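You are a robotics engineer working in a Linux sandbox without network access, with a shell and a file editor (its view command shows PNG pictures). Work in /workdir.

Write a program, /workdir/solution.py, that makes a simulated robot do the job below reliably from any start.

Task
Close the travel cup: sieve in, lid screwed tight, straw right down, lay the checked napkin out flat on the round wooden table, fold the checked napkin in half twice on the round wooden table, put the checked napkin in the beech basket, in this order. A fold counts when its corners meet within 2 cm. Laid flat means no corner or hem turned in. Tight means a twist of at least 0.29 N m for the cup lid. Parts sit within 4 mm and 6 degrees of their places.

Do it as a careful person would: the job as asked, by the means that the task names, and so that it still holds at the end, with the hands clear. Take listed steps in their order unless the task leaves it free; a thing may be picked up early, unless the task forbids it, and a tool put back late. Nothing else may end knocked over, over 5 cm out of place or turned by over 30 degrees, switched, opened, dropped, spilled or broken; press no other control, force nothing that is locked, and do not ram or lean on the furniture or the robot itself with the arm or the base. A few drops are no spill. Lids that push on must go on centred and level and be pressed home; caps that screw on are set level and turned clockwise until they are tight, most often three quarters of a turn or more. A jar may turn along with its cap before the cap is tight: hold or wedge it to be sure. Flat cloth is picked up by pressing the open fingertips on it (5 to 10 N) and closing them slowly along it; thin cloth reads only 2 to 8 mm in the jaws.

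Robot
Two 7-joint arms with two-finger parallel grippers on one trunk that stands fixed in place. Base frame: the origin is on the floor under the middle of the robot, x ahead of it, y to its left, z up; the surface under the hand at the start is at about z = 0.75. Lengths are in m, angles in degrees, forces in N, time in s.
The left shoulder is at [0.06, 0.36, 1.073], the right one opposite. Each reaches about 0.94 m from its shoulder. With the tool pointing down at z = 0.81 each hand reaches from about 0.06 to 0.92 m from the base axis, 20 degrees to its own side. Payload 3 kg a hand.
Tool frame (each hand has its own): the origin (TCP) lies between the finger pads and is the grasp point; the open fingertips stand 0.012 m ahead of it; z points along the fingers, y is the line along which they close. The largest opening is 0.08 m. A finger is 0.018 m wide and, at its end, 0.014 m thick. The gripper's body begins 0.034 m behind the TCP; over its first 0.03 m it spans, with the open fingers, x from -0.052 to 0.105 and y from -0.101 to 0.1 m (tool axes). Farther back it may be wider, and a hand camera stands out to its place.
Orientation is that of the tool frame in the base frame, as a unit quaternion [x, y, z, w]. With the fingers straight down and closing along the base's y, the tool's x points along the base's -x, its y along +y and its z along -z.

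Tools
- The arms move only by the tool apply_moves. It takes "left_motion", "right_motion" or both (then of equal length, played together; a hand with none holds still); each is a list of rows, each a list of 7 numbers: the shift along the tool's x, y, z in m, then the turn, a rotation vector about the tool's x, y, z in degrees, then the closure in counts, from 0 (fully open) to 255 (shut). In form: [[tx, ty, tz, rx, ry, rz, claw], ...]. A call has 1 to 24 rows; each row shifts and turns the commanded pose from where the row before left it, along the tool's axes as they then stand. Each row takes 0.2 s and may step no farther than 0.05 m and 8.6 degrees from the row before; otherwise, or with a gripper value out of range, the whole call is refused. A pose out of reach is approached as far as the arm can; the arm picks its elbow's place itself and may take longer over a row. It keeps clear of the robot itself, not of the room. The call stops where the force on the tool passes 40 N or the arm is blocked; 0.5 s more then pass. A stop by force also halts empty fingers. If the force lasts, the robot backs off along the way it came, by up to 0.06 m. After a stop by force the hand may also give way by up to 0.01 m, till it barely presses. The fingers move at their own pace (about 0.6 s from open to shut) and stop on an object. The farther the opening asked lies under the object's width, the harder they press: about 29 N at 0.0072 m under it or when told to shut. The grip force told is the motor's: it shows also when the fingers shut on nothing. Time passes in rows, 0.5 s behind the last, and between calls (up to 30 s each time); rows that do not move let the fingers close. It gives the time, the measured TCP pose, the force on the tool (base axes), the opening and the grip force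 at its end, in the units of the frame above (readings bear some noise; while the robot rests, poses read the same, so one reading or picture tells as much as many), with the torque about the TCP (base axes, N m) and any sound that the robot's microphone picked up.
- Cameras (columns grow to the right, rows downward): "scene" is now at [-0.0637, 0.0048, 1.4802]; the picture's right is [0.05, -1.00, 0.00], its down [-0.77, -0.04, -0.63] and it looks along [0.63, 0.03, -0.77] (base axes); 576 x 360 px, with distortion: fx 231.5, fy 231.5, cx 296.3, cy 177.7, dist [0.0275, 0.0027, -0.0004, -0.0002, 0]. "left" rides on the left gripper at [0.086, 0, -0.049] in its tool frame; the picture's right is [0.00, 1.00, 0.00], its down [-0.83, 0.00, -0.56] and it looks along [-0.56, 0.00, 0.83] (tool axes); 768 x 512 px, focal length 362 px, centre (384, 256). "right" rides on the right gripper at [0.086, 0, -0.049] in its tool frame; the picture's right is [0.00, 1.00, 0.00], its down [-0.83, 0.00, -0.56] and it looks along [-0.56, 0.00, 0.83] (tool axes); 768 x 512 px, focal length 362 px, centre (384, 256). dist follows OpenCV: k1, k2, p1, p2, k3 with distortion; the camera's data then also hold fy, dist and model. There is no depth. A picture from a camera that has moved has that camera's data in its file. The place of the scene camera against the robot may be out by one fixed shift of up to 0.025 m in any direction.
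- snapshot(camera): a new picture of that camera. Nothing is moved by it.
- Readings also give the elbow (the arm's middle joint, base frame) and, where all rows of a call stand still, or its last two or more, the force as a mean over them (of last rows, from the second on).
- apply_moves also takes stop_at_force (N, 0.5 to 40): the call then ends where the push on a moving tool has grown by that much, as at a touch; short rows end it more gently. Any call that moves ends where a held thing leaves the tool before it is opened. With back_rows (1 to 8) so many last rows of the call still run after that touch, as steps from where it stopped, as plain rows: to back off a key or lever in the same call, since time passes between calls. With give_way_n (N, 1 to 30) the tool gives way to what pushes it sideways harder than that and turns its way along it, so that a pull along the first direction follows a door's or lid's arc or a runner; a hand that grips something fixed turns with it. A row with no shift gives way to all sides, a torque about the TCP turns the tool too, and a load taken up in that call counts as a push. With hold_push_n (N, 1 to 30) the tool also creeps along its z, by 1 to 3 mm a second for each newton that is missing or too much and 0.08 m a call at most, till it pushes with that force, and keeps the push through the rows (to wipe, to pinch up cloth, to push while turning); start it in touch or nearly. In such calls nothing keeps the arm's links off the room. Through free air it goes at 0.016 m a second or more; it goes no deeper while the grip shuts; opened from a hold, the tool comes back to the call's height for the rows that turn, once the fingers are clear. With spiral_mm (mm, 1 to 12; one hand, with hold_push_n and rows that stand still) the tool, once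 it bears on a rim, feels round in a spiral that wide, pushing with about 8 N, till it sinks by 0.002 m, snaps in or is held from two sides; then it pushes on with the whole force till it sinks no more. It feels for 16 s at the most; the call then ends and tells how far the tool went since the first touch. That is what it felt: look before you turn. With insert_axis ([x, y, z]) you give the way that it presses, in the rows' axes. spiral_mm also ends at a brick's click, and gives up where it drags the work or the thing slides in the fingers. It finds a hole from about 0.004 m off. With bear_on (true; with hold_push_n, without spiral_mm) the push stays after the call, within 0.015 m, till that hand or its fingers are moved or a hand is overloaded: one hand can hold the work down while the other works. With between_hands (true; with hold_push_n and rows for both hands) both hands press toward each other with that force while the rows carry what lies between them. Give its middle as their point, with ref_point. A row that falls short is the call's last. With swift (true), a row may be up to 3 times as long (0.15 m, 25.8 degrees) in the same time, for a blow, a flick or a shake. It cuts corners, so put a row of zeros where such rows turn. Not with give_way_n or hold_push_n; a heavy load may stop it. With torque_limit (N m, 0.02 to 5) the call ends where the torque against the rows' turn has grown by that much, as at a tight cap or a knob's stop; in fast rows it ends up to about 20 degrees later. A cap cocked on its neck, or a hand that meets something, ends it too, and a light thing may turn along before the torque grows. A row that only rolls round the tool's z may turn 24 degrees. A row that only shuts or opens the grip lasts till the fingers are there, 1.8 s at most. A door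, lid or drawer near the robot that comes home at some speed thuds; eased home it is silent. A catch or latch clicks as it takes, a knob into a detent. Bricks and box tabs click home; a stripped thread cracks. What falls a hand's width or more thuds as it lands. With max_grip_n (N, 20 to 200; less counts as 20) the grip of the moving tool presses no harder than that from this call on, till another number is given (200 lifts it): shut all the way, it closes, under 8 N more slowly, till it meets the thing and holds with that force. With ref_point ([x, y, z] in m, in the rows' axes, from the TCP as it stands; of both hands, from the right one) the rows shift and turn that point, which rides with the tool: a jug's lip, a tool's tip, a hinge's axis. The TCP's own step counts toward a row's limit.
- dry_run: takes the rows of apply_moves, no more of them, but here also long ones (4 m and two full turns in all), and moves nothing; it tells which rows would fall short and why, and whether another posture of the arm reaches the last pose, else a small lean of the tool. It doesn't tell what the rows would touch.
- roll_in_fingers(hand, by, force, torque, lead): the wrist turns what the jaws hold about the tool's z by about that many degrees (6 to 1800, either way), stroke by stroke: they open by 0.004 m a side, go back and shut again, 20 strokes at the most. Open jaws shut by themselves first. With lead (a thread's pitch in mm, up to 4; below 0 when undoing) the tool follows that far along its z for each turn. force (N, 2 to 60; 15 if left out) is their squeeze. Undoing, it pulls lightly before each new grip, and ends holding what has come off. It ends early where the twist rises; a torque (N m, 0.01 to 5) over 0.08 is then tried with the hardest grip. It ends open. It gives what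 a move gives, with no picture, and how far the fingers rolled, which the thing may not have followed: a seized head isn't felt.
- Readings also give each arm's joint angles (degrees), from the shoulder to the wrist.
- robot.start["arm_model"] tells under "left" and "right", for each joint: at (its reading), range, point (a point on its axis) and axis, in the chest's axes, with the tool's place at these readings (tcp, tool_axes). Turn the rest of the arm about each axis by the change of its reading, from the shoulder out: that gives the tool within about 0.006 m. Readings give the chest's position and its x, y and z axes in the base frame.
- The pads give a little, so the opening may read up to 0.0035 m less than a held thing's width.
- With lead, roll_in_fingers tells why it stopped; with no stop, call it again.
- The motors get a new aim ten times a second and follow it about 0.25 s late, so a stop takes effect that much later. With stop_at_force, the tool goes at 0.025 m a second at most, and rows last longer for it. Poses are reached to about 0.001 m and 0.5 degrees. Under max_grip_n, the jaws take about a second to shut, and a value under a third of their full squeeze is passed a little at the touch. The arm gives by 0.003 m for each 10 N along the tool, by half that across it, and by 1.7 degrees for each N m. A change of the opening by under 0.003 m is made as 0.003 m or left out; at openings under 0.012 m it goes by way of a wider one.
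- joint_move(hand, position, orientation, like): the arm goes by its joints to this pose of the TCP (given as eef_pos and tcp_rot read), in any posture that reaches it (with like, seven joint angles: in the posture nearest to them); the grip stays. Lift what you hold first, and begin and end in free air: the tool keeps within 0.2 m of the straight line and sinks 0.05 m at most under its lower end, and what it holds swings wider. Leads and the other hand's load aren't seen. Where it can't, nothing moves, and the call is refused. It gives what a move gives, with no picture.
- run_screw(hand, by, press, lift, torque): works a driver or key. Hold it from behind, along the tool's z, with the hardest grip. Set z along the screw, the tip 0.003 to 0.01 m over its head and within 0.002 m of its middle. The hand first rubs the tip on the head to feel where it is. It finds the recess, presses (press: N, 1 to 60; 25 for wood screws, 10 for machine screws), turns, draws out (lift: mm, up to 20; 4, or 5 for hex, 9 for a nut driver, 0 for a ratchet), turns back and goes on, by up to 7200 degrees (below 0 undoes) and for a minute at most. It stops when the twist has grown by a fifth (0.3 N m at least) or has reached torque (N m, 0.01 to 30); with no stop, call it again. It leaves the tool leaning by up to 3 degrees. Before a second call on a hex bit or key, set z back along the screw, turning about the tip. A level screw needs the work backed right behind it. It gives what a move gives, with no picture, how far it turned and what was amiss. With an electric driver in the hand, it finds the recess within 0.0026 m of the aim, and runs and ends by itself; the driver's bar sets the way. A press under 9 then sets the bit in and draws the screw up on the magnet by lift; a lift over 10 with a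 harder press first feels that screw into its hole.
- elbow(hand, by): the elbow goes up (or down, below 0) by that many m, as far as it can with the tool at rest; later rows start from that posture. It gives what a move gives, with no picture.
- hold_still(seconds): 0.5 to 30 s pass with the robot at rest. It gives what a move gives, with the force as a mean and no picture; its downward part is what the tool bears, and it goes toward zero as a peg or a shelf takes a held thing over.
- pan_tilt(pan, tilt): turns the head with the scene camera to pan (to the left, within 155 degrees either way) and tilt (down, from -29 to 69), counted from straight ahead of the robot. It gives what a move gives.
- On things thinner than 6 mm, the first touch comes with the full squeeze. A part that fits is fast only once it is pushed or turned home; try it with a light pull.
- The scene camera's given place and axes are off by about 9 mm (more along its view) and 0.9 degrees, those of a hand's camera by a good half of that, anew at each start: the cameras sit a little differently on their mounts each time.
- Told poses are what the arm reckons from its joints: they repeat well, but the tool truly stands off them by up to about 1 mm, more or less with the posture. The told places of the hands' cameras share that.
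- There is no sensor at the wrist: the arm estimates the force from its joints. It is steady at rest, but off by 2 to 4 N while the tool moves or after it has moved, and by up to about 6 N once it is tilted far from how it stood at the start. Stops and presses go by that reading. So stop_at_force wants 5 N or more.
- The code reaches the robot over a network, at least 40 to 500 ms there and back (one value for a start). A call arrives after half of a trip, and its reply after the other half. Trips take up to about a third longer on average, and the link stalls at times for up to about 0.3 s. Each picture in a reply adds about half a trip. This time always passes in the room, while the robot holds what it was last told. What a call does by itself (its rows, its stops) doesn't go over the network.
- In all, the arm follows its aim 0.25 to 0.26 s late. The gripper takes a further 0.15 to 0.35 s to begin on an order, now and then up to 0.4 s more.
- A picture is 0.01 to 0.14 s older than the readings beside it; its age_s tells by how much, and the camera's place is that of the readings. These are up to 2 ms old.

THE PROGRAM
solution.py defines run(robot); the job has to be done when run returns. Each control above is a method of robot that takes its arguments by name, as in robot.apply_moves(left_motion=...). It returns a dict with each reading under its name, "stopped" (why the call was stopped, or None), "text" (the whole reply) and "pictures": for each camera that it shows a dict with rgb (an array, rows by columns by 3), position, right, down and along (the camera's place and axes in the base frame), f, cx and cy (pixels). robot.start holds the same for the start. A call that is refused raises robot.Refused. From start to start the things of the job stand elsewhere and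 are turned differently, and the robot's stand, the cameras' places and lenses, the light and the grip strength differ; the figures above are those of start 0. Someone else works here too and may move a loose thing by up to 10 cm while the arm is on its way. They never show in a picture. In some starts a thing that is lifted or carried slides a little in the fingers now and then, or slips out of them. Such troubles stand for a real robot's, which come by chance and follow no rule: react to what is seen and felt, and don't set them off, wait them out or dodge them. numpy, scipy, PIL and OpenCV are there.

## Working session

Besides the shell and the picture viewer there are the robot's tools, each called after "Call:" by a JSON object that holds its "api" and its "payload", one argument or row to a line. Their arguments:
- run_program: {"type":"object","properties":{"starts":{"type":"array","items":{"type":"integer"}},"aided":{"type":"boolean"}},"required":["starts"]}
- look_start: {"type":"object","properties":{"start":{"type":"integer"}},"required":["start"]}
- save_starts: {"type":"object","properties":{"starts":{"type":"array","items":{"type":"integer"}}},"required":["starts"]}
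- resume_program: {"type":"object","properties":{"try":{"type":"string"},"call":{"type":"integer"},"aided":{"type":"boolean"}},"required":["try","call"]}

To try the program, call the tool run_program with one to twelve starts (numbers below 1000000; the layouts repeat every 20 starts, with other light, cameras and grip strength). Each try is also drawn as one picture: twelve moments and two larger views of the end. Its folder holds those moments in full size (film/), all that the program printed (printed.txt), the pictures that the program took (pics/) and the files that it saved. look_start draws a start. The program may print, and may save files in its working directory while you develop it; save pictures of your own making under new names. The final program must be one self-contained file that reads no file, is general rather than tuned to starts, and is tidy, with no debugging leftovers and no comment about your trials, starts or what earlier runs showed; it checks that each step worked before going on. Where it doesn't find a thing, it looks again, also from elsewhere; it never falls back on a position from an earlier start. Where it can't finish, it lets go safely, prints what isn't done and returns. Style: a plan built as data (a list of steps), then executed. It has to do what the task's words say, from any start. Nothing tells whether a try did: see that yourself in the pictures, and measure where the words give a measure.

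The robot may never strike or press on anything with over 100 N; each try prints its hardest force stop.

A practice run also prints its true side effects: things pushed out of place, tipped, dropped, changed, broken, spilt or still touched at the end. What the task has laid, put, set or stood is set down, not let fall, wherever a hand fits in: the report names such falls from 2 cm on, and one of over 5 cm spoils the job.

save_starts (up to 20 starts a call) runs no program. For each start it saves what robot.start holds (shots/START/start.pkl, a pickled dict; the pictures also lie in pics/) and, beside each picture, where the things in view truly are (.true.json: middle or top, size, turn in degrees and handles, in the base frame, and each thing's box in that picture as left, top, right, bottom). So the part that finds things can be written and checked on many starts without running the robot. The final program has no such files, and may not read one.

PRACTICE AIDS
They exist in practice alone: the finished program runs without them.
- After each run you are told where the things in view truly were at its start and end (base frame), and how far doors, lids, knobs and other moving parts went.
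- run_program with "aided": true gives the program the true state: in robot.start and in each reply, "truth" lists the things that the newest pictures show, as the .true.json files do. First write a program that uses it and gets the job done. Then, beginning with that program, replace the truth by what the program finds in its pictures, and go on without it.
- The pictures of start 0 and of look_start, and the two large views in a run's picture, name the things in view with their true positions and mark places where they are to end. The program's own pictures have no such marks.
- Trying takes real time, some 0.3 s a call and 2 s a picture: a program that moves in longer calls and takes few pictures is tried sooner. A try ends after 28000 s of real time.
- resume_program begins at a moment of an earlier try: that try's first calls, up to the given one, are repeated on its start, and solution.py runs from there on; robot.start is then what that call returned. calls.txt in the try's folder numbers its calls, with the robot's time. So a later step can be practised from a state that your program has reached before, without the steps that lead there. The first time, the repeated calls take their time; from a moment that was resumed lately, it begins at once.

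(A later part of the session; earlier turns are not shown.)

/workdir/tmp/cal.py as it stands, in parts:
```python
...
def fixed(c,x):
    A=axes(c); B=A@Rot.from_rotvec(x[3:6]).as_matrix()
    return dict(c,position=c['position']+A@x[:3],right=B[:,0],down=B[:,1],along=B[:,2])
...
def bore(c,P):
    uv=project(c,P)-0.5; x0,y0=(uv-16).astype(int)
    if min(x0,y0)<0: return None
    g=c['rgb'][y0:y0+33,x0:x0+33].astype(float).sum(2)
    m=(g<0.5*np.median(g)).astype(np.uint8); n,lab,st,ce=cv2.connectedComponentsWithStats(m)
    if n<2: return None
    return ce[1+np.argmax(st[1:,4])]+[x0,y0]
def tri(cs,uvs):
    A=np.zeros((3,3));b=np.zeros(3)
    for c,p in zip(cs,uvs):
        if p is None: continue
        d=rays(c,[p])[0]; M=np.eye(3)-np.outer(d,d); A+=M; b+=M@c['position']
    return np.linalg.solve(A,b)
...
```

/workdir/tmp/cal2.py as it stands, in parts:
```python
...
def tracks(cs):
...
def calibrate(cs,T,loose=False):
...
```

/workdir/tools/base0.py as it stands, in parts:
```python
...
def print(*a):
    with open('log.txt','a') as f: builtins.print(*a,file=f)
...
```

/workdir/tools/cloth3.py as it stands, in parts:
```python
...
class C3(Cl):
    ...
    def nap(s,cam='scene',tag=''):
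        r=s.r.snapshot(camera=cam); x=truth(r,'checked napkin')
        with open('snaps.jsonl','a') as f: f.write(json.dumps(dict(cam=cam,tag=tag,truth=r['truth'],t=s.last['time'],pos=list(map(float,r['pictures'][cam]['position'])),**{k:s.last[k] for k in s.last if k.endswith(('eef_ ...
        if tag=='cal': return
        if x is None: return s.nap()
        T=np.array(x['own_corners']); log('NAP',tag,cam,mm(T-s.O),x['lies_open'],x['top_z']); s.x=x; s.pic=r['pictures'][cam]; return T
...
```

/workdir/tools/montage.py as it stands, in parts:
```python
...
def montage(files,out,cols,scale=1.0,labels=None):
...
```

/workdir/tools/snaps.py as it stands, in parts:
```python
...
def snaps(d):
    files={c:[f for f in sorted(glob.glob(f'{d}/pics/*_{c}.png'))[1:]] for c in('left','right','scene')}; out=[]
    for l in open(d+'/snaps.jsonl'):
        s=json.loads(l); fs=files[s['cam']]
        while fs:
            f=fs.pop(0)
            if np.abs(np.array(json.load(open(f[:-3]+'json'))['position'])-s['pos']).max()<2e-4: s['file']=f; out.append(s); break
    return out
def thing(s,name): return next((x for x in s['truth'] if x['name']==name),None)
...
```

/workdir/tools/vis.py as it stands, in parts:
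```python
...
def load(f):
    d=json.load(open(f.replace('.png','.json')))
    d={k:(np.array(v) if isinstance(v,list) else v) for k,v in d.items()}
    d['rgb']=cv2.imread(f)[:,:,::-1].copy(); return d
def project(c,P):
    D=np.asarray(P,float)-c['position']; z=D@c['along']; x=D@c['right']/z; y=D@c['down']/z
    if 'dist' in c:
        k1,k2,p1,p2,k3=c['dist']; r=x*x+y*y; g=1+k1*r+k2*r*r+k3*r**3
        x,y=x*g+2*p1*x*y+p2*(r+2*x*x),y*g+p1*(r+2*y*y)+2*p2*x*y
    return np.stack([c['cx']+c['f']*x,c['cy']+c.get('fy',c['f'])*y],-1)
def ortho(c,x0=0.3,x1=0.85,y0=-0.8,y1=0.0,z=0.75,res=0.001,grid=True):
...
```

```bash
cd /workdir && cat tmp/e9.py; echo ------; cat tmp/cal.py; echo ------; cat tmp/cal2.py; echo -----; cat tools/vis.py; echo ----; cat tools/fake.py; echo ---; cat tools/snaps.py tools/last.sh tools/montage.py
```

```text
def run(robot):
    b=Bot(robot); H='right'; t0=time.time()
    O=np.array(truth(robot.start,'round wooden table')['top'])-[0.833,-0.381,0.75]
    def at(*p): return O+np.array(p)
    say=lambda *a: builtins.print(*a,end='; ')
    go=lambda *w,**k: b.go(H,*w,**k)
    W={}; tilt={}
    def note(r):
        for x in r['truth']:
            k=x['name'].split()[-1]
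            if k in('cup','sieve','lid','straw','tray'): W[k]=np.array(x['centre']); tilt[k]=x['tilt']
        log('TRUTH',' '.join(f"{x['name'].split()[-1]}{np.round((x['centre']-O)*1000).astype(int).tolist()}t{x.get('tilt')}y{x.get('yaw'):.0f}".replace(', ',',') for x in r['truth'] if x['name'].split()[-1] in W))
    def see(c='right'):
        r=robot.snapshot(camera=c); note(r); p=r['pictures'][c]; R=b.rot(H)
        if c==H: log('MOUNT',R.T@(np.array(p['position'])-b.pos(H)),R.T@p['along'],b.last[H+'_eef_pos'],b.last[H+'_tcp_rot'])
    note(robot.start)
    SIZE={'cup':(0.027,0.06),'sieve':(0.027,0.02),'lid':(0.031,0.02),'straw':(0.004,0.095)}
    def others(k): return np.vstack([post(W[j],r,W[j][2]-h,W[j][2]+h) for j,(r,h) in SIZE.items() if j!=k]+([post(block,0.02,0.75,0.794)] if k!='straw' else []))
    block=W['straw'].copy()
    def pick(k,dz,w,held,grip,top,like):
        for n in range(4):
            if tilt[k]>10: say(k,'lies',tilt[k],W[k]-O); see('scene'); raise StopIteration
            P=W[k].copy(); c,az,lean=best_grasp(H,P+dz*Z,w,others(k),0.045 if k=='straw' else 0.15,like); log('GRASP',k,c,az,lean)
            safe=max(0.95,P[2]+SIZE[k][1]+0.022)
            go(dict(z=max(b.aim[H][2],0.97)) if b.aim[H][2]<0.965 else {},dict(p=P[:2],z=safe,az=az,lean=lean,w=w)); see()
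            def moved():
                d=np.linalg.norm((W[k]-P)[:2])
                if d>0.003: say(k,'moved',np.round((W[k]-P)*1000),'at z',b.pos(H)[2])
                return d>0.003
            if moved(): continue
            if k!='straw':
                stop=go(dict(z=P[2]+SIZE[k][1]+0.025)); see()
                if moved() or stop: continue
            stop=go(dict(z=P[2]+dz),stop_at_force=7); see()
            if moved() or stop: say(stop); continue
            go(dict(w=0),max_grip_n=grip)
            if abs(b.width(H)-held)>0.003: say(k,'width',b.width(H)); go(dict(w=w)); go(dict(z=0.97)); see(); continue
            stop=go(dict(d=0.045*Z),step=0.015) or (go(dict(z=top)) if k!='straw' else go(dict(p=0.7*P[:2]+0.3*W['cup'][:2],z=1.02),dict(p=0.5*P[:2]+0.5*W['cup'][:2],z=top)))
            if not stop: see(); stop=go(dict(p=W['cup'][:2],az=like if k=='lid' else az,lean=np.linalg.norm(lean)*np.sign(lean@u(az)[:2])*u(like if k=='lid' else az)))
            if not stop and b.width(H)>0.002: return
            say(k,'lost at',b.pos(H)-O); go(dict(w=0.08)); go(look(at(0.64,-0.1,0.8),0.29,200,(0,0),15)); see(); see('scene'); say('now',W[k]-O,tilt[k])
        raise StopIteration
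    def over(k,z):
        see(); off=W[k]-b.pos(H); say(k,'off',np.round(off*1000),tilt[k]); go(dict(p=(W['cup']-off)[:2],z=z)); see()
        if np.linalg.norm((W[k]-W['cup'])[:2])>0.0025: say('again',np.round((W[k]-W['cup'])*1000)); go(dict(d=(W['cup']-W[k])*[1,1,0]))
    try:
        b.go('left',dict(p=at(0.45,0.2,1.05)))
        for tgt,dist,az,t in(((0.62,-0.1,0.8),0.29,115,0),((0.62,-0.24,0.8),0.29,115,0),((0.6,-0.3,0.78),0.25,200,-20),((0.62,-0.14,0.8),0.29,200,-20),((0.55,-0.2,0.8),0.33,200,10),((0.62,-0.1,0.8),0.29,290,0),((0.56,-0.26,0.78),0.29,300,0),((0.62,-0.16,0.8),0.3,350,-10)):
            go(look(at(*tgt),dist,az,t*u(az)[:2],15)); see()
        pick('sieve',0.0205,0.07,0.0453,20,0.94,320); over('sieve',0.925)
        go(dict(z=0.87),step=0.01,stop_at_force=7); say('z',b.pos(H)[2])
        go(dict(w=0.07)); go(dict(z=0.97)); see()
        pick('lid',0.005,0.08,0.0603,200,0.95,350); over('lid',0.925)
        go(dict(z=0.87),step=0.01,stop_at_force=7); say('z',b.pos(H)[2]); go(dict(w=0.08)); see()
        C=W['cup']*[1,1,0]+0.818*Z; az=-10
        b.go('left',dict(p=at(0.47,0.12,1.0),az=60,lean=85*u(60)),dict(p=C-0.12*u(az)+[0,0.05,0.08],az=az,lean=90*u(az)),dict(p=C-0.07*u(az))); see('left')
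        stop=b.go('left',dict(p=C),stop_at_force=7); see('left'); see('scene')
        if stop or np.linalg.norm(b.pos('left')-C)>0.004: say('left short',b.pos('left')-C,stop); raise StopIteration
        b.go('left',dict(w=0),max_grip_n=200); see(); say('hold',b.width('left'),b.last['left_grasp_force'])
        z=b.pos(H)[2]
        for k in range(9):
            go(dict(p=W['lid'][:2],z=z,az=380,lean=(0,0)),turn=15); go(dict(w=0))
            done=go(dict(turn=-60,d=-0.0007*Z),turn=3,torque_limit=0.45); z=b.pos(H)[2]; b.show('left'); see()
            if done:
                say('stroke',k,b.last[H+'_ft_torque'][2],done[:90])
                for lim in (0.15,0.15):
                    go(dict(turn=-8),turn=1,torque_limit=lim); b.show('left'); see()
            go(dict(w=0.08))
            if done: break
        go(dict(z=1.0)); b.go('left',dict(w=0.08)); b.go('left',dict(p=C-0.08*u(az)),dict(p=C-0.13*u(az)+0.07*Z)); see()
        pick('straw',0.076,0.04,0.0074,20,1.10,200); over('straw',1.09); see('left')
        go(dict(z=0.92),step=0.01,stop_at_force=8); say('z',b.pos(H)[2])
        go(dict(w=0.05)); go(dict(d=0.07*Z)); see()
    except StopIteration: say('gave up')
------
import sys,glob,pickle,time,itertools; sys.path.insert(0,'/workdir/tools')
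from vis import *
from scipy.spatial.transform import Rotation as Rot
from scipy.optimize import least_squares
def axes(c): return np.stack([c['right'],c['down'],c['along']],1)
def fixed(c,x):
    A=axes(c); B=A@Rot.from_rotvec(x[3:6]).as_matrix()
    return dict(c,position=c['position']+A@x[:3],right=B[:,0],down=B[:,1],along=B[:,2])
def rays(c,uv):
    d=np.c_[(np.asarray(uv)+0.5-[c['cx'],c['cy']])/c['f'],np.ones(len(uv))]@axes(c).T
    return d/np.linalg.norm(d,axis=1)[:,None]
def calibrate(cs):
    sift=cv2.SIFT_create(3000,contrastThreshold=0.008,edgeThreshold=20,enable_precise_upscale=True)
    F=[]
    for c in cs:
        k,d=sift.detectAndCompute(cv2.cvtColor(c['rgb'],cv2.COLOR_RGB2GRAY),None); F.append((np.array([p.pt for p in k]),np.sqrt(d/d.sum(1)[:,None])))
    def miss(x,pairs):
        v=[fixed(c,x) for c in cs]; out=[]
        for i,j,a,b in pairs:
            t=v[j]['position']-v[i]['position']; p,q=rays(v[i],a),rays(v[j],b); n,m=np.cross(t,p),np.cross(t,q)
            out.append(362*(n*q).sum(1)/np.sqrt((n*n).sum(1)+(m*m).sum(1)))
        return np.concatenate(out)
    pairs=[]
    for i,j in itertools.combinations(range(len(cs)),2):
        m=[p for p,q in cv2.BFMatcher().knnMatch(F[i][1],F[j][1],k=2) if p.distance<0.8*q.distance]
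        a,b=F[i][0][[p.queryIdx for p in m]],F[j][0][[p.trainIdx for p in m]]
        ok=(np.abs(miss(np.zeros(6),[(i,j,a,b)]))<25)&(np.linalg.norm(a-b,axis=1)>5)
        pairs.append((i,j,a[ok],b[ok]))
    x=np.zeros(6); prior=np.array([0.005]*3+[0.01]*3)
    for scale in (4,1.5,0.6):
        r=least_squares(lambda x:np.r_[miss(x,pairs),0.3*x/prior],x,loss='cauchy',f_scale=scale,x_scale=prior); x=r.x
    e=miss(x,pairs); good=np.abs(e)<1.5
    sd=np.sqrt(np.diag(np.linalg.inv(r.jac.T@r.jac)))*0.5
    return x,[len(p[2]) for p in pairs],good.sum(),np.median(np.abs(e[good])),sd
def bore(c,P):
    uv=project(c,P)-0.5; x0,y0=(uv-16).astype(int)
    if min(x0,y0)<0: return None
    g=c['rgb'][y0:y0+33,x0:x0+33].astype(float).sum(2)
    m=(g<0.5*np.median(g)).astype(np.uint8); n,lab,st,ce=cv2.connectedComponentsWithStats(m)
    if n<2: return None
    return ce[1+np.argmax(st[1:,4])]+[x0,y0]
def tri(cs,uvs):
    A=np.zeros((3,3));b=np.zeros(3)
    for c,p in zip(cs,uvs):
        if p is None: continue
        d=rays(c,[p])[0]; M=np.eye(3)-np.outer(d,d); A+=M; b+=M@c['position']
    return np.linalg.solve(A,b)
if __name__=='__main__':
  for s in (0,2,3,6):
    cs=[load(f) for f in sorted(glob.glob(f'runs/008_start{s}/pics/*_right.png'))[1:6]]
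    t=time.time(); x,n,g,e,sd=calibrate(cs[:4]); print(s,cs[0]['f'],x*1000,n,g,round(e,2),sd*1000,round(time.time()-t,1))
    for v in (cs[:4],[fixed(c,x) for c in cs[:4]]):
        P=np.array([.611,-.054,.794]); uv=[bore(c,P) for c in v]; Q=tri(v,uv); print('   lid',(Q-P)*1000,[np.round(project(c,Q)-0.5-p,1).tolist() for c,p in zip(v,uv) if p is not None])
------
import sys,glob,re,time,itertools; sys.path.insert(0,'/workdir/tools'); sys.path.insert(0,'/workdir/tmp')
from vis import *
from cal import axes,fixed,rays,bore,tri
from scipy.spatial.transform import Rotation as Rot
from scipy.optimize import least_squares
from scipy.sparse import coo_matrix
from scipy.sparse.csgraph import connected_components
def tracks(cs):
    sift=cv2.SIFT_create(2500,contrastThreshold=0.008,edgeThreshold=20,enable_precise_upscale=True)
    F=[]
    for c in cs:
        k,d=sift.detectAndCompute(cv2.cvtColor(c['rgb'],cv2.COLOR_RGB2GRAY),None); F.append((np.array([p.pt for p in k]),np.sqrt(d/d.sum(1)[:,None])))
    first=np.cumsum([0]+[len(f[0]) for f in F]); links=[]
    for i,j in itertools.combinations(range(len(cs)),2):
        m=np.array([(p.queryIdx,p.trainIdx) for p,q in cv2.BFMatcher().knnMatch(F[i][1],F[j][1],k=2) if p.distance<0.8*q.distance])
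        a,b=F[i][0][m[:,0]],F[j][0][m[:,1]]
        t=cs[j]['position']-cs[i]['position']; p,q=rays(cs[i],a),rays(cs[j],b); n,k=np.cross(t,p),np.cross(t,q)
        ok=(np.abs((n*q).sum(1))/np.sqrt((n*n).sum(1)+(k*k).sum(1))<0.05)&(np.linalg.norm(a-b,axis=1)>5)&((n*np.cross(p,q)).sum(1)>0)
        links.append(m[ok]+[first[i],first[j]])
    L=np.vstack(links); lab=connected_components(coo_matrix((np.ones(len(L)),L.T),shape=(first[-1],)*2),directed=False)[1]
    view=np.repeat(np.arange(len(cs)),np.diff(first)); uv=np.vstack([f[0] for f in F])
    cnt=np.bincount(lab); uniq=np.bincount(np.unique(lab*len(cs)+view)//len(cs))
    ok=((cnt>=2)&(cnt==uniq))[lab]
    return view[ok],np.unique(lab[ok],return_inverse=True)[1],uv[ok]
def calibrate(cs,T,loose=False):
    view,lab,uv=T; N=len(cs)
    P0=np.array([c['position'] for c in cs]); A0=np.array([axes(c) for c in cs])
    xy=(uv+0.5-[384,256])/362.5
    def miss(x,view,lab,xy):
        X=x[:6]+(x[6:].reshape(N,6) if len(x)>6 else np.zeros((N,6)))
        P=(P0+np.einsum('nij,nj->ni',A0,X[:,:3]))[view]; A=(A0@Rot.from_rotvec(X[:,3:]).as_matrix())[view]
        d=np.einsum('nij,nj->ni',A,np.c_[xy,np.ones(len(xy))]); d/=np.linalg.norm(d,axis=1)[:,None]
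        M=np.eye(3)-d[:,:,None]*d[:,None,:]; S=np.zeros((lab.max()+1,3,3))+1e-9*np.eye(3); b=np.zeros((lab.max()+1,3))
        np.add.at(S,lab,M); np.add.at(b,lab,np.einsum('nij,nj->ni',M,P))
        Q=np.einsum('nji,nj->ni',A,np.linalg.solve(S,b[...,None])[...,0][lab]-P)
        return 362.5*(Q[:,:2]/Q[:,2:]-xy)
    x=np.zeros(6); prior=np.array([0.005]*3+[0.01]*3)
    for gate in (20,4,2):
        e=np.linalg.norm(miss(x,view,lab,xy),axis=1); worst=np.zeros(lab.max()+1); np.maximum.at(worst,lab,e); k=(worst<gate)[lab]
        if gate==2 and loose: x=np.r_[x,np.zeros(6*N)]; prior=np.r_[prior,np.tile([0.0004]*3+[0.0015]*3,N)]
        r=least_squares(lambda x:np.r_[miss(x,view[k],lab[k],xy[k]).ravel(),0.5*x/prior],x,loss='soft_l1' if gate==2 else 'cauchy',f_scale=gate/4,x_scale=prior,max_nfev=15); x=r.x
    sd=np.sqrt(np.diag(np.linalg.inv(r.jac.T@r.jac)))*0.5
    return x,k.sum(),np.median(np.abs(r.fun[:-len(x)])),sd[:6]
def fromtcp(c,p,q):
    R=Rot.from_quat(q).as_matrix(); return dict(c,position=p+R@[0.086,0,-0.049],right=R[:,1],down=R@[-0.827,0,-0.5622],along=R@[-0.5622,0,0.827])
if __name__=='__main__':
  for s,O in ((0,(0,0,0)),(2,(0,0,0)),(1,(.05,.1,0)),(15,(.1,0,0))):
    cs=[load(f) for f in sorted(glob.glob(f'runs/009_start{s}/pics/*_right.png'))[1:9]]
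    ps=[[np.array(eval(x)) for x in re.findall(r'\[[^]]*,[^]]*\]',l)] for l in open(f'runs/009_start{s}/log.txt') if l.startswith('MOUNT')]
    t=time.time(); T=tracks(cs); print(s,len(T[0]),round(time.time()-t,1))
    for name,v,loose in (('told',cs,0),('tcp ',[fromtcp(c,*p) for c,p in zip(cs,ps)],0),('toldL',cs,1)):
        t=time.time(); x,n,e,sd=calibrate(v,T,loose); v=[fixed(c,x) for c in v]
        P=np.array([.611,-.054,.794])+O; uv=[bore(c,P) if i in(0,3,5) else None for i,c in enumerate(v)]; Q=tri(v,uv)
        print('  ',name,np.round(x[:6]*1000,1),n,round(e,3),np.round(sd*1000,2),'lid',np.round((Q-P)*1000,1),round(time.time()-t,1),np.round(x[6:].reshape(-1,6).std(0)*1000,2) if loose else '')
-----
import json,cv2,numpy as np,glob,os,sys
sys.path.insert(0,os.path.dirname(__file__))
from montage import montage
np.set_printoptions(precision=4,suppress=True,linewidth=160)
def load(f):
    d=json.load(open(f.replace('.png','.json')))
    d={k:(np.array(v) if isinstance(v,list) else v) for k,v in d.items()}
    d['rgb']=cv2.imread(f)[:,:,::-1].copy(); return d
def project(c,P):
    D=np.asarray(P,float)-c['position']; z=D@c['along']; x=D@c['right']/z; y=D@c['down']/z
    if 'dist' in c:
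        k1,k2,p1,p2,k3=c['dist']; r=x*x+y*y; g=1+k1*r+k2*r*r+k3*r**3
        x,y=x*g+2*p1*x*y+p2*(r+2*x*x),y*g+p1*(r+2*y*y)+2*p2*x*y
    return np.stack([c['cx']+c['f']*x,c['cy']+c.get('fy',c['f'])*y],-1)
def ortho(c,x0=0.3,x1=0.85,y0=-0.8,y1=0.0,z=0.75,res=0.001,grid=True):
    X,Y=np.meshgrid(np.arange(x1,x0,-res),np.arange(y1,y0,-res),indexing='ij')
    P=np.stack([X,Y,np.full_like(X,z)],-1)
    uv=project(c,P).astype(np.float32)-0.5
    uv[((P-c['position'])@c['along'])<0.01]=-9
    im=cv2.remap(c['rgb'][:,:,::-1].copy(),uv[...,0],uv[...,1],cv2.INTER_LINEAR)
    if grid:
        for x in np.arange(np.ceil(x0/0.05)*0.05,x1,0.05):
            r=int(round((x1-x)/res)); cv2.putText(im,f'{x:.2f}',(2,r),0,0.35,(255,255,0),1)
            for y in np.arange(np.ceil(y0/0.05)*0.05,y1,0.05):
                cc=int(round((y1-y)/res)); cv2.drawMarker(im,(cc,r),(255,255,0),cv2.MARKER_CROSS,5)
                cv2.putText(im,f'{y:.2f}',(cc-16,im.shape[0]-4),0,0.33,(255,255,0),1)
    return im
def lastrun(k=1): return sorted(glob.glob('/workdir/runs/*'))[-k]
----
import pickle,numpy as np,sys,glob,json
from scipy.spatial.transform import Rotation as Rot
sys.path.insert(0,'/workdir/tools'); from vis import load
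class Fake:
    class Refused(Exception): pass
    def __init__(s,k=0):
        s.start=pickle.load(open(f'/workdir/shots/{k}/start.pkl','rb')); s.start['truth']=json.load(open(f'/workdir/shots/{k}/pics/000_scene.true.json'))['things']; s.st=dict(s.start,stopped=None,text='')
    def apply_moves(s,**k):
        for h in('left','right'):
            if h+'_motion' not in k: continue
            p=np.array(s.st[h+'_eef_pos']); R=Rot.from_quat(s.st[h+'_tcp_rot']); assert 1<=len(k[h+'_motion'])<=24
            for r in k[h+'_motion']:
                assert np.linalg.norm(r[:3])<=0.05 and (np.linalg.norm(r[3:6])<=8.6 or np.linalg.norm(r[3:5])<1e-6),r
                p=p+R.apply(r[:3]); R=R*Rot.from_rotvec(r[3:6],degrees=True)
            s.st[h+'_eef_pos']=p.tolist(); s.st[h+'_tcp_rot']=R.as_quat().tolist(); s.st[h+'_width']=max(0.002,0.08*(1-r[6]/255))
        s.st['time']+=0.5+0.2*len(k[h+'_motion'] if h+'_motion' in k else k['left_motion']); return dict(s.st)
    def snapshot(s,camera): return dict(text='',pictures={camera:s.pic},truth=s.truth())
---
import json,glob,sys,numpy as np
sys.path.insert(0,'/workdir/tools'); from vis import load
def snaps(d):
    files={c:[f for f in sorted(glob.glob(f'{d}/pics/*_{c}.png'))[1:]] for c in('left','right','scene')}; out=[]
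    for l in open(d+'/snaps.jsonl'):
        s=json.loads(l); fs=files[s['cam']]
        while fs:
            f=fs.pop(0)
            if np.abs(np.array(json.load(open(f[:-3]+'json'))['position'])-s['pos']).max()<2e-4: s['file']=f; out.append(s); break
    return out
def thing(s,name): return next((x for x in s['truth'] if x['name']==name),None)
if __name__=='__main__':
    run,starts,tags=sys.argv[1],sys.argv[2].split(','),sys.argv[3].split(',')
    for k in starts:
        S=snaps(f'/workdir/runs/{run}_start{k}')
        for t in tags:
            t,_,c=t.partition(':'); m=[s['file'] for s in S if s['tag']==t and (not c or s['cam'][0]==c[0])]
            if m: print(m[-1] if len(c)<2 else m[int(c[1:])])
#!/bin/bash
# last.sh RUNDIR N cols scale : montage of the last N pictures
python3 tools/montage.py tmp/m.png ${3:-3} ${4:-0.6} $(ls runs/$1/pics/*.png | tail -n $2)
import sys,cv2,numpy as np
def montage(files,out,cols,scale=1.0,labels=None):
    ims=[]
    for i,f in enumerate(files):
        im=cv2.imread(f) if isinstance(f,str) else f.copy()
        if scale!=1: im=cv2.resize(im,None,fx=scale,fy=scale,interpolation=cv2.INTER_AREA if scale<1 else cv2.INTER_CUBIC)
        lab=labels[i] if labels else (f[-28:] if isinstance(f,str) else str(i))
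        cv2.putText(im,lab,(4,14),0,0.45,(0,0,0),3);cv2.putText(im,lab,(4,14),0,0.45,(0,255,255),1)
        ims.append(im)
    h=max(i.shape[0] for i in ims);w=max(i.shape[1] for i in ims)
    rows=(len(ims)+cols-1)//cols
    M=np.zeros((rows*h,cols*w,3),np.uint8)
    for k,im in enumerate(ims):
        M[k//cols*h:k//cols*h+im.shape[0],k%cols*w:k%cols*w+im.shape[1]]=im
    cv2.imwrite(out,M)
if __name__=='__main__':
    montage(sys.argv[4:],sys.argv[1],int(sys.argv[2]),float(sys.argv[3]))
```

```bash
cd /workdir && python3 tools/montage.py tmp/m.png 3 0.62 $(ls runs/021_start9/pics/*.png | sed -n 4,12p) && cat shots/0/pics/000_scene.true.json | head -120 | tr -d ' \n' | cut -c1-3000
```

```text
{"time_s":0.0,"things":[{"name":"travelcup","centre":[0.611,-0.141,0.814],"size":[0.054,0.053,0.12],"yaw":-90.0,"tilt":0,"foot_top_z":[0.754,0.874],"box":[334,134,352,165]},{"name":"pipsieve","centre":[0.708,-0.143,0.773],"size":[0.054,0.054,0.039],"yaw":-90.0,"tilt":0,"foot_top_z":[0.754,0.793],"box":[334,135,340,147]},{"name":"drinkingstraw","centre":[0.711,-0.056,0.849],"size":[0.008,0.008,0.19],"yaw":-90.0,"tilt":0,"foot_top_z":[0.754,0.944],"box":[320,107,325,138]},{"name":"cuplid","centre":[0.611,-0.054,0.774],"size":[0.061,0.061,0.04],"yaw":-90.0,"tilt":0,"foot_top_z":[0.754,0.794],"box":[313,149,328,166]},{"name":"checkednapkin","centre":[0.548,-0.379,0.767],"corners":[[0.65,-0.32,0.752],[0.589,-0.266,0.764],[0.416,-0.409,0.751],[0.563,-0.534,0.751]],"top_z":0.801,"own_corners":[[0.65,-0.32,0.752],[0.642,-0.41,0.751],[0.563,-0.534,0.751],[0.457,-0.339,0.752]],"lies_open":0.32,"box":[372,152,449,201]},{"name":"roundwoodentable","top":[0.833,-0.381,0.75],"size":[0.96,0.96],"yaw":-90.0},{"name":"beechbasketinside","top":[0.651,-0.656,0.755],"size":[0.22,0.22],"yaw":-90.0},{"name":"cuptray","centre":[0.656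,-0.101,0.772],"size":[0.18,0.2,0.044],"yaw":-90.0,"tilt":0,"foot_top_z":[0.75,0.794],"box":[310,135,354,170]}]}
```

View /workdir/tmp/m.png

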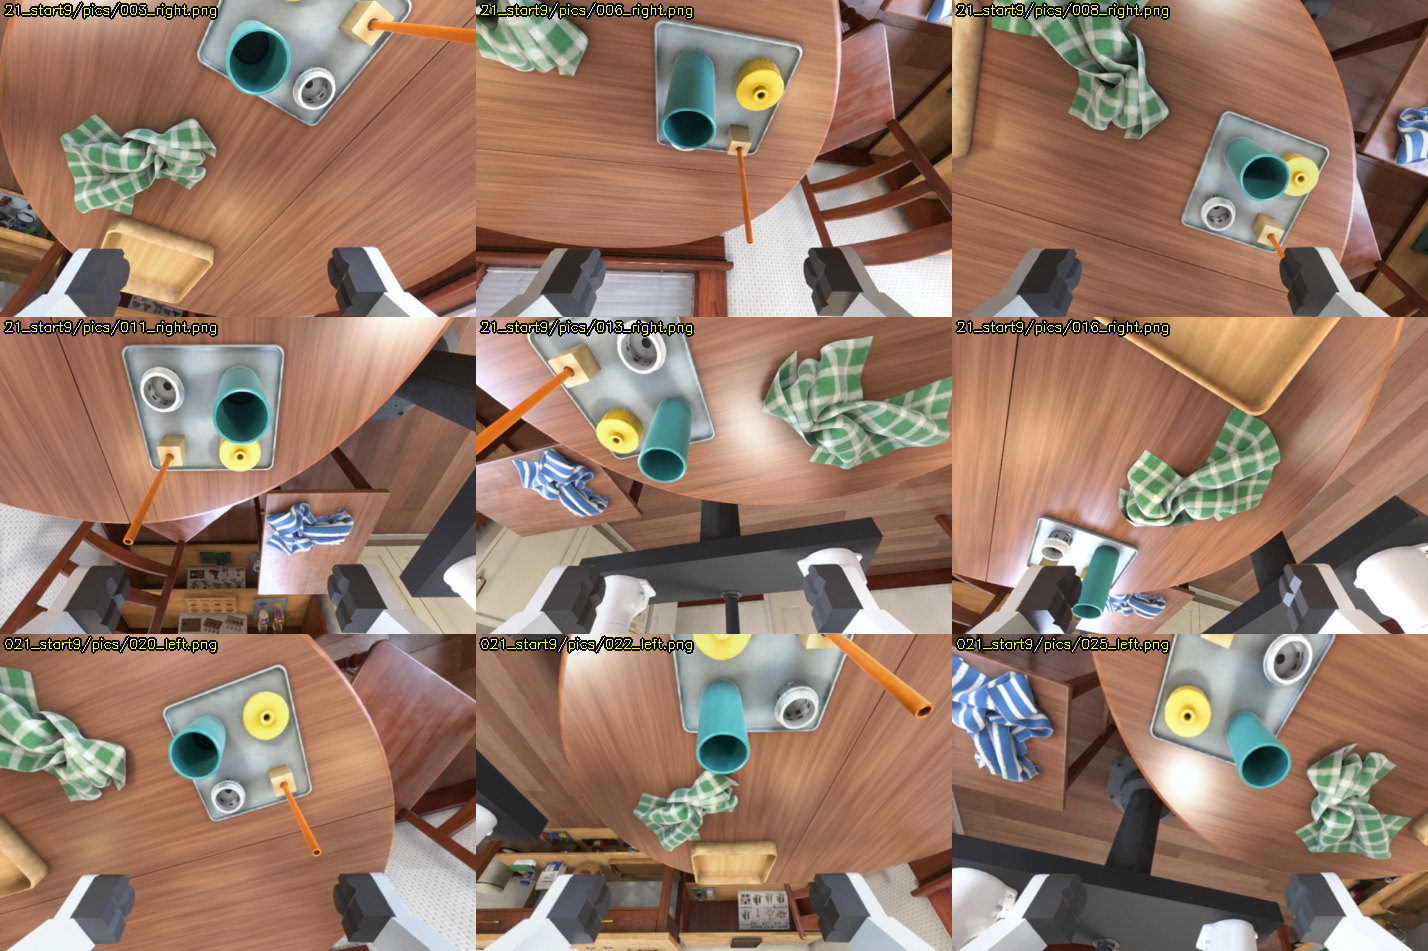

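View /workdir/start0/pics/000_scene.png

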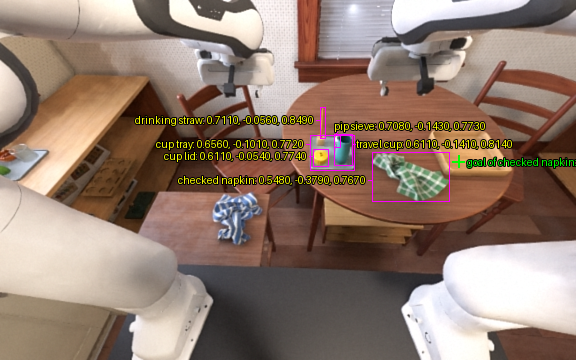

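```bash
cd /workdir && cat > tmp/v1.py <<'E'
import sys; sys.path.insert(0,'tools')
from vis import *; from snaps import *
S=snaps('runs/021_start0')
print([(s['tag'],s['cam'][0]) for s in S])
ims=[]
for s in S:
    if s['cam']=='right' and s['tag'] in ('','flat','fold1') :
        c=load(s['file']); im=ortho(c,0.33,0.80,-0.60,-0.13,res=0.0007,grid=False)
        T=np.array(thing(s,'checked napkin')['own_corners'])
        for n,p in zip('ABCD',T):
            q=(int((-0.13-p[1])/0.0007),int((0.80-p[0])/0.0007)); cv2.circle(im,q,3,(0,0,255),1); cv2.putText(im,n,(q[0]+6,q[1]),0,0.5,(0,0,255),1)
        ims.append(im)
c=load(S[2]['file']); ims=[ortho(c,0.33,0.80,-0.60,-0.13,res=0.0007,grid=False)]+ims
montage(ims[:2]+ims[-2:],'tmp/m.png',2,1.0)
E
python3 tmp/v1.py
```

```text
[('cal', 'r'), ('cal', 'r'), ('cal', 'r'), ('cal', 'r'), ('cal', 'r'), ('cal', 'r'), ('cal', 'l'), ('cal', 'l'), ('cal', 'l'), ('', 'r'), ('scooped', 'l'), ('', 'r'), ('scooped', 'r'), ('hang', 's'), ('draped', 'r'), ('flat', 'r'), ('before1', 'r'), ('tent', 'l'), ('tent', 'r'), ('fold1', 'r'), ('before2', 'r'), ('two', 'l'), ('two', 'r'), ('tent', 'l'), ('tent', 'r'), ('fold2', 'r'), ('packet', 'r'), ('scooped', 'r'), ('carry', 'l'), ('down', 'r'), ('basket', 'r')]
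```

View /workdir/tmp/m.png

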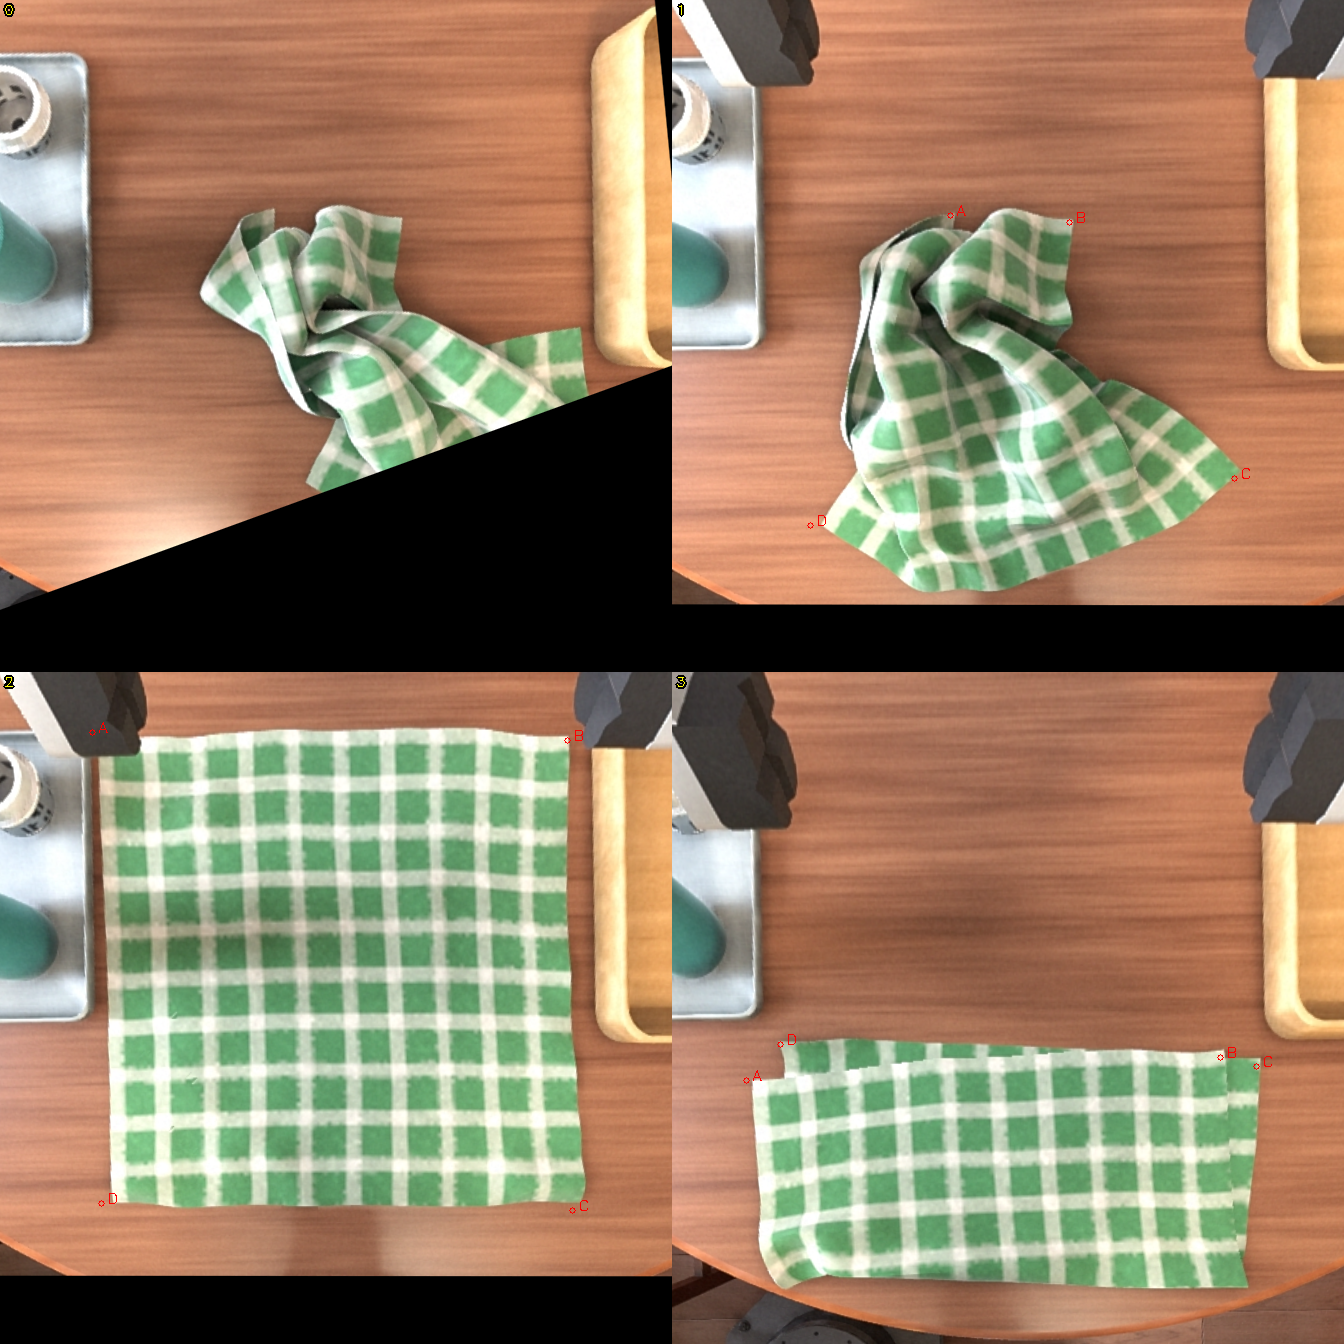

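```bash
cd /workdir && cat > tmp/v2.py <<'E'
import sys,pickle,time; sys.path.insert(0,'tools'); sys.path.insert(0,'tmp')
from vis import *; from snaps import *
from cal2 import *
SH={0:(0,0),2:(0,0),3:(0,0),6:(0,0),8:(0,0),14:(0,0),1:(.05,.1),4:(0,.05),5:(.05,-.05),9:(.05,.05),10:(-.1,.1),15:(.1,0)}
out={}
for k,o in SH.items():
    O=np.r_[o,0]; S=snaps(f'runs/021_start{k}')
    for cam in('right','left'):
        cs=[load(s['file']) for s in S if s['tag']=='cal' and s['cam']==cam]
        t=time.time(); T=tracks(cs); x,n,e,sd=calibrate(cs,T); out[k,cam]=x; v=[fixed(c,x) for c in cs]
        P=np.array([.611,-.054,.794])+O; idx=(1,2,3,4) if cam=='right' else (0,2)
        uv=[bore(c,P) if i in idx else None for i,c in enumerate(v)]; Q=tri(v,uv)
        print(k,cam[0],round(cs[0]['f'],1),np.round(x*1000,1),n,round(e,2),np.round(sd*1000,1),'lid',np.round((Q-P)*1000,1),round(time.time()-t,1))
pickle.dump(out,open('tmp/cal021.pkl','wb'))
E
python3 tmp/v2.py; cat runs/021_start0/pics/003_right.json | tr -d ' \n'
```

```text
0 r 362.5 [ 3.6 -1.  -3.5  4.3 -2.5 13.5] 626 0.18 [0.1 0.3 0.2 0.6 0.4 0.4] lid [-1.8 -1.3 -5.4] 1.2
0 l 362.5 [-0.1 -4.5  3.8  7.7  4.8  4.5] 265 0.13 [0.4 0.3 1.4 1.  0.9 1.3] lid [ 1.3 -1.6  9.7] 0.4
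2 r 362.5 [-1.1 -1.2  2.3  1.8  0.8 -1.6] 667 0.16 [0.1 0.2 0.2 0.5 0.3 0.3] lid [-1.5  0.8 -5.5] 1.2
2 l 362.5 [ 0.2  2.2  2.7  3.2 -4.2  4.5] 260 0.15 [0.1 0.3 0.4 0.7 0.8 1. ] lid [ 0.8 -0.5  5.8] 0.4
3 r 362.5 [ 3.   0.9  1.6 -9.4 -4.   7.1] 451 0.16 [0.2 0.3 0.2 0.7 0.4 0.4] lid [-0.5 -0.4 -0.5] 1.1
3 l 362.5 [ 1.3 -6.6 -3.7  0.2  2.4  7.4] 171 0.14 [0.7 0.7 3.7 1.6 1.2 1.5] lid [-0.5  0.  -1.9] 0.4
6 r 362.5 [ 1.7  1.2 12.4  1.2 -5.7  7.3] 519 0.14 [0.1 0.2 0.2 0.6 0.4 0.4] lid [-1.6  1.  -6. ] 1.1
6 l 362.5 [ 5.1  0.8  0.1 -3.   1.7 14.6] 170 0.2 [0.7 0.5 3.  1.4 1.1 1.4] lid [-0.7  0.1 -1. ] 0.4
8 r 362.5 [ 0.3  2.   1.2  5.5  1.3 -0.4] 678 0.13 [0.1 0.2 0.2 0.6 0.4 0.4] lid [-0.  -0.2 -9.3] 1.1
8 l 362.5 [-4.  -1.1  5.  15.4  0.5 -0.7] 290 0.16 [0.7 0.4 2.7 1.  0.9 1. ] lid [-1.3 -0.4 -1.5] 0.4
14 r 362.5 [-3.5  4.  -8.3 -9.2 -5.6  3. ] 665 0.15 [0.1 0.2 0.2 0.5 0.3 0.4] lid [-1.   0.3 -5.1] 1.1
14 l 362.5 [  3.   -1.4  -3.4  -1.8 -12.1   0.6] 268 0.24 [0.5 0.4 2.  1.  1.  1.2] lid [ 2.2 -2.4 14.3] 0.4
1 r 362.5 [ 1.6 -1.2  3.2 -4.  -0.1  1.2] 608 0.16 [0.1 0.2 0.2 0.6 0.3 0.4] lid [-1.5  0.9 -2. ] 1.1
1 l 362.5 [ 0.3 -7.1 15.4  1.4  4.3  1.4] 173 0.16 [0.6 0.5 1.7 1.  1.2 1.3] lid [ 1.6 -2.9  7.6] 0.4
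4 r 362.5 [-2.5  3.1  2.1  5.  -1.6  2.7] 740 0.17 [0.1 0.2 0.2 0.5 0.3 0.3] lid [ 0.7  0.5 -0.8] 1.2
4 l 362.5 [-0.7 -0.5 -5.3  7.5 10.4 -2.8] 253 0.21 [0.4 0.6 2.2 1.2 0.9 1.3] lid [-1.1 -0.4 -3.1] 0.4
5 r 362.5 [-2.2 -1.1 -4.6 -3.7 11.5 10.9] 662 0.17 [0.1 0.2 0.2 0.5 0.3 0.4] lid [-0.9  0.1 -2.9] 1.1
5 l 362.5 [ -5.8  -0.   -7.  -10.3  -3.3   0.8] 196 0.14 [0.2 1.1 0.9 1.2 0.8 1.1] lid [-0.8  0.2 -6.4] 0.4
9 r 362.5 [ 3.4 -1.7  9.7 -1.1  4.9  5.4] 667 0.14 [0.1 0.2 0.2 0.5 0.2 0.3] lid [-1.  -0.3 -2. ] 1.1
9 l 362.5 [ 1.5  1.8 10.8  0.2  0.9  3.4] 217 0.16 [0.5 0.4 1.9 1.1 1.  1.1] lid [-0.8  0.4 -2. ] 0.4
10 r 362.5 [ 6.2 -0.9 -4.3  0.2 -8.4  0.9] 600 0.14 [0.1 0.2 0.2 0.6 0.3 0.4] lid [ 0.3 -0.4 -1.5] 1.2
10 l 362.5 [-0.8 -0.2 19.7  8.3  0.2 -2.9] 291 0.16 [0.6 0.4 1.6 1.  1.  1.2] lid [ 1.3 -2.2  8.8] 0.4
15 r 362.5 [-3.1  0.4 -3.6  4.2 -1.1 -1.1] 632 0.14 [0.1 0.2 0.2 0.6 0.3 0.4] lid [ 0.4 -0.2 -1.2] 1.2
15 l 362.5 [ 0.8 -5.9 -5.9 -0.9 -4.8  3.4] 198 0.24 [0.3 0.9 0.6 1.4 1.  1.2] lid [  0.6   1.  -21.7] 0.4
{"position":[0.5704,-0.1143,1.0832],"right":[0.8649,0.502,-0.004],"down":[0.4169,-0.7135,0.5631],"along":[0.2799,-0.4887,-0.8263],"f":362.5,"cx":384.0,"cy":256.0,"age_s":0.106}
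```

```bash
cd /workdir && cat > tmp/v3.py <<'E'
import sys,pickle,time; sys.path.insert(0,'tools'); sys.path.insert(0,'tmp')
from vis import *; from snaps import *
SH={0:(0,0),2:(0,0),3:(0,0),6:(0,0),8:(0,0),14:(0,0),1:(.05,.1),4:(0,.05),5:(.05,-.05),9:(.05,.05),10:(-.1,.1),15:(.1,0)}
ims=[]
for k in (0,2,3,6,8,14,1,5,10,15,4,9):
    O=np.r_[SH[k],0]; S=snaps(f'runs/021_start{k}'); cs=[load(s['file']) for s in S if s['tag']=='cal' and s['cam']=='right']
    c=cs[3]; u,v=project(c,np.array([.656,-.10,.79])+O).astype(int); im=c['rgb'][max(v-130,0):max(v-130,0)+260,u-150:u+150,::-1]
    ims.append(im.copy())
montage(ims,'tmp/m.png',4,1.25)
E
python3 tmp/v3.py; ls runs/009_start0/pics | wc -l;  ls runs/009_start0/pics | tr '\n' ' ' | sed 's/[0-9]*_[a-z]*.json//g' | cut -c1-1500
```

```text
88
 000_left.png  000_right.png  000_scene.png  003_right.png  005_right.png  008_right.png  010_right.png  013_right.png  015_right.png  017_right.png  020_right.png  022_right.png  024_right.png  027_right.png  031_right.png  034_right.png  036_right.png  041_right.png  043_right.png  045_right.png  048_right.png  052_right.png  055_right.png  057_right.png  060_right.png  066_left.png  068_left.png  069_scene.png  071_right.png  076_right.png  082_right.png  088_right.png  094_right.png  100_right.png  102_right.png  104_right.png  110_right.png  112_right.png  115_right.png  119_right.png  121_right.png  124_right.png  125_left.png  130_right.png 
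```

View /workdir/tmp/m.png

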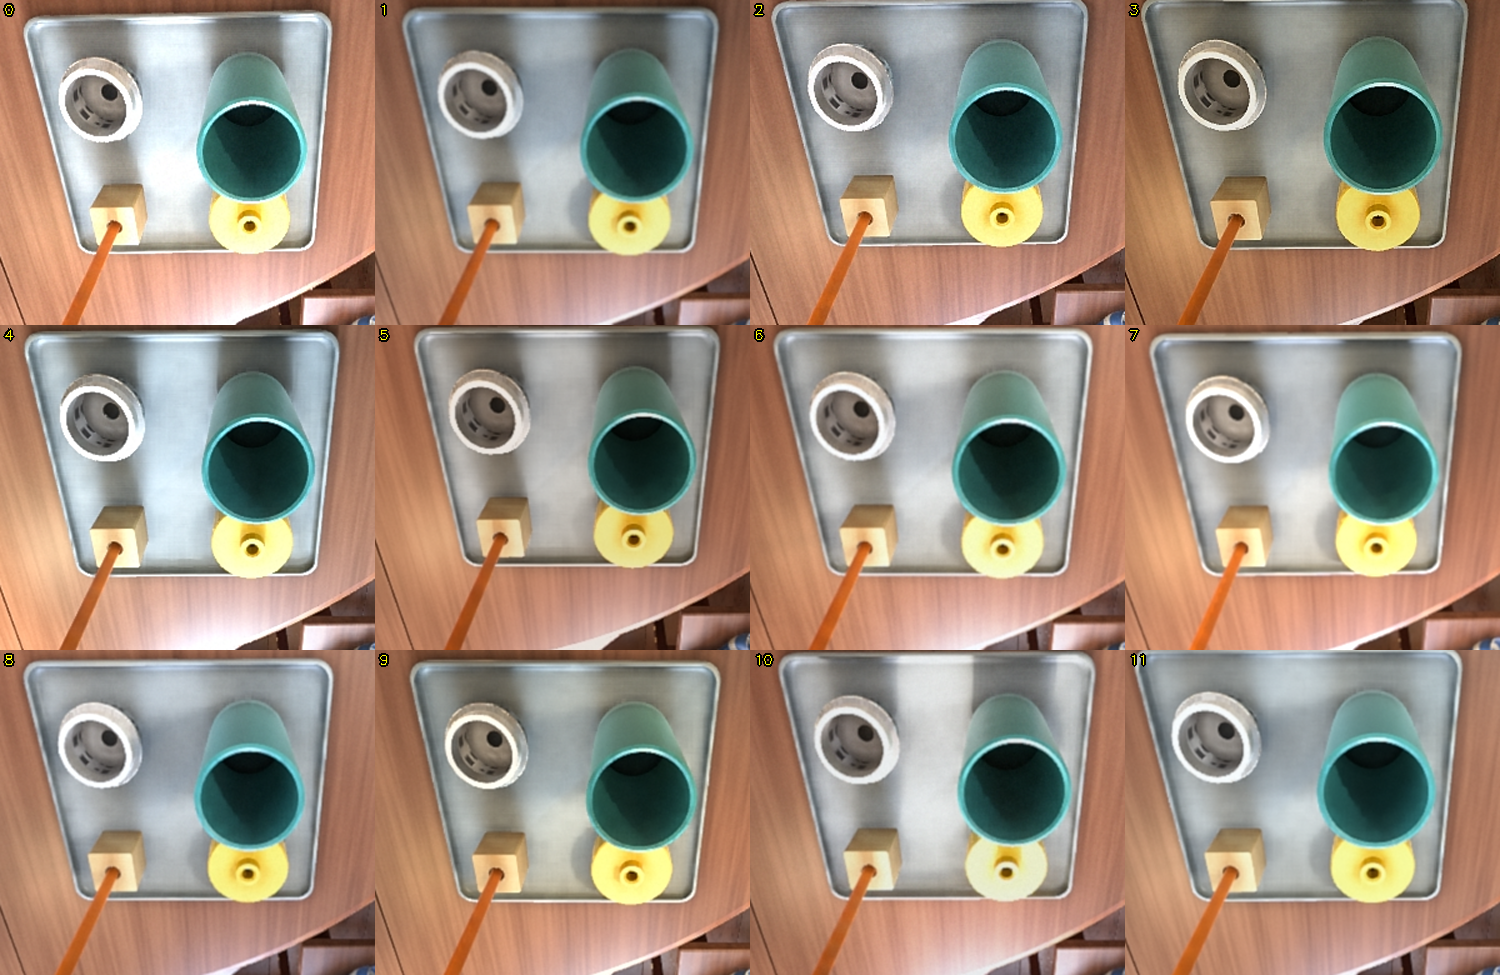

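```bash
cd /workdir && python3 tools/montage.py tmp/m.png 4 0.5 $(for n in 022_right 024_right 027_right 031_right 034_right 036_right 043_right 048_right 052_right 057_right 060_right 066_left 102_right 110_right 112_right 119_right 121_right 124_right 125_left 130_right; do echo runs/009_start0/pics/$n.png; done)
```

```text
(no output)
```

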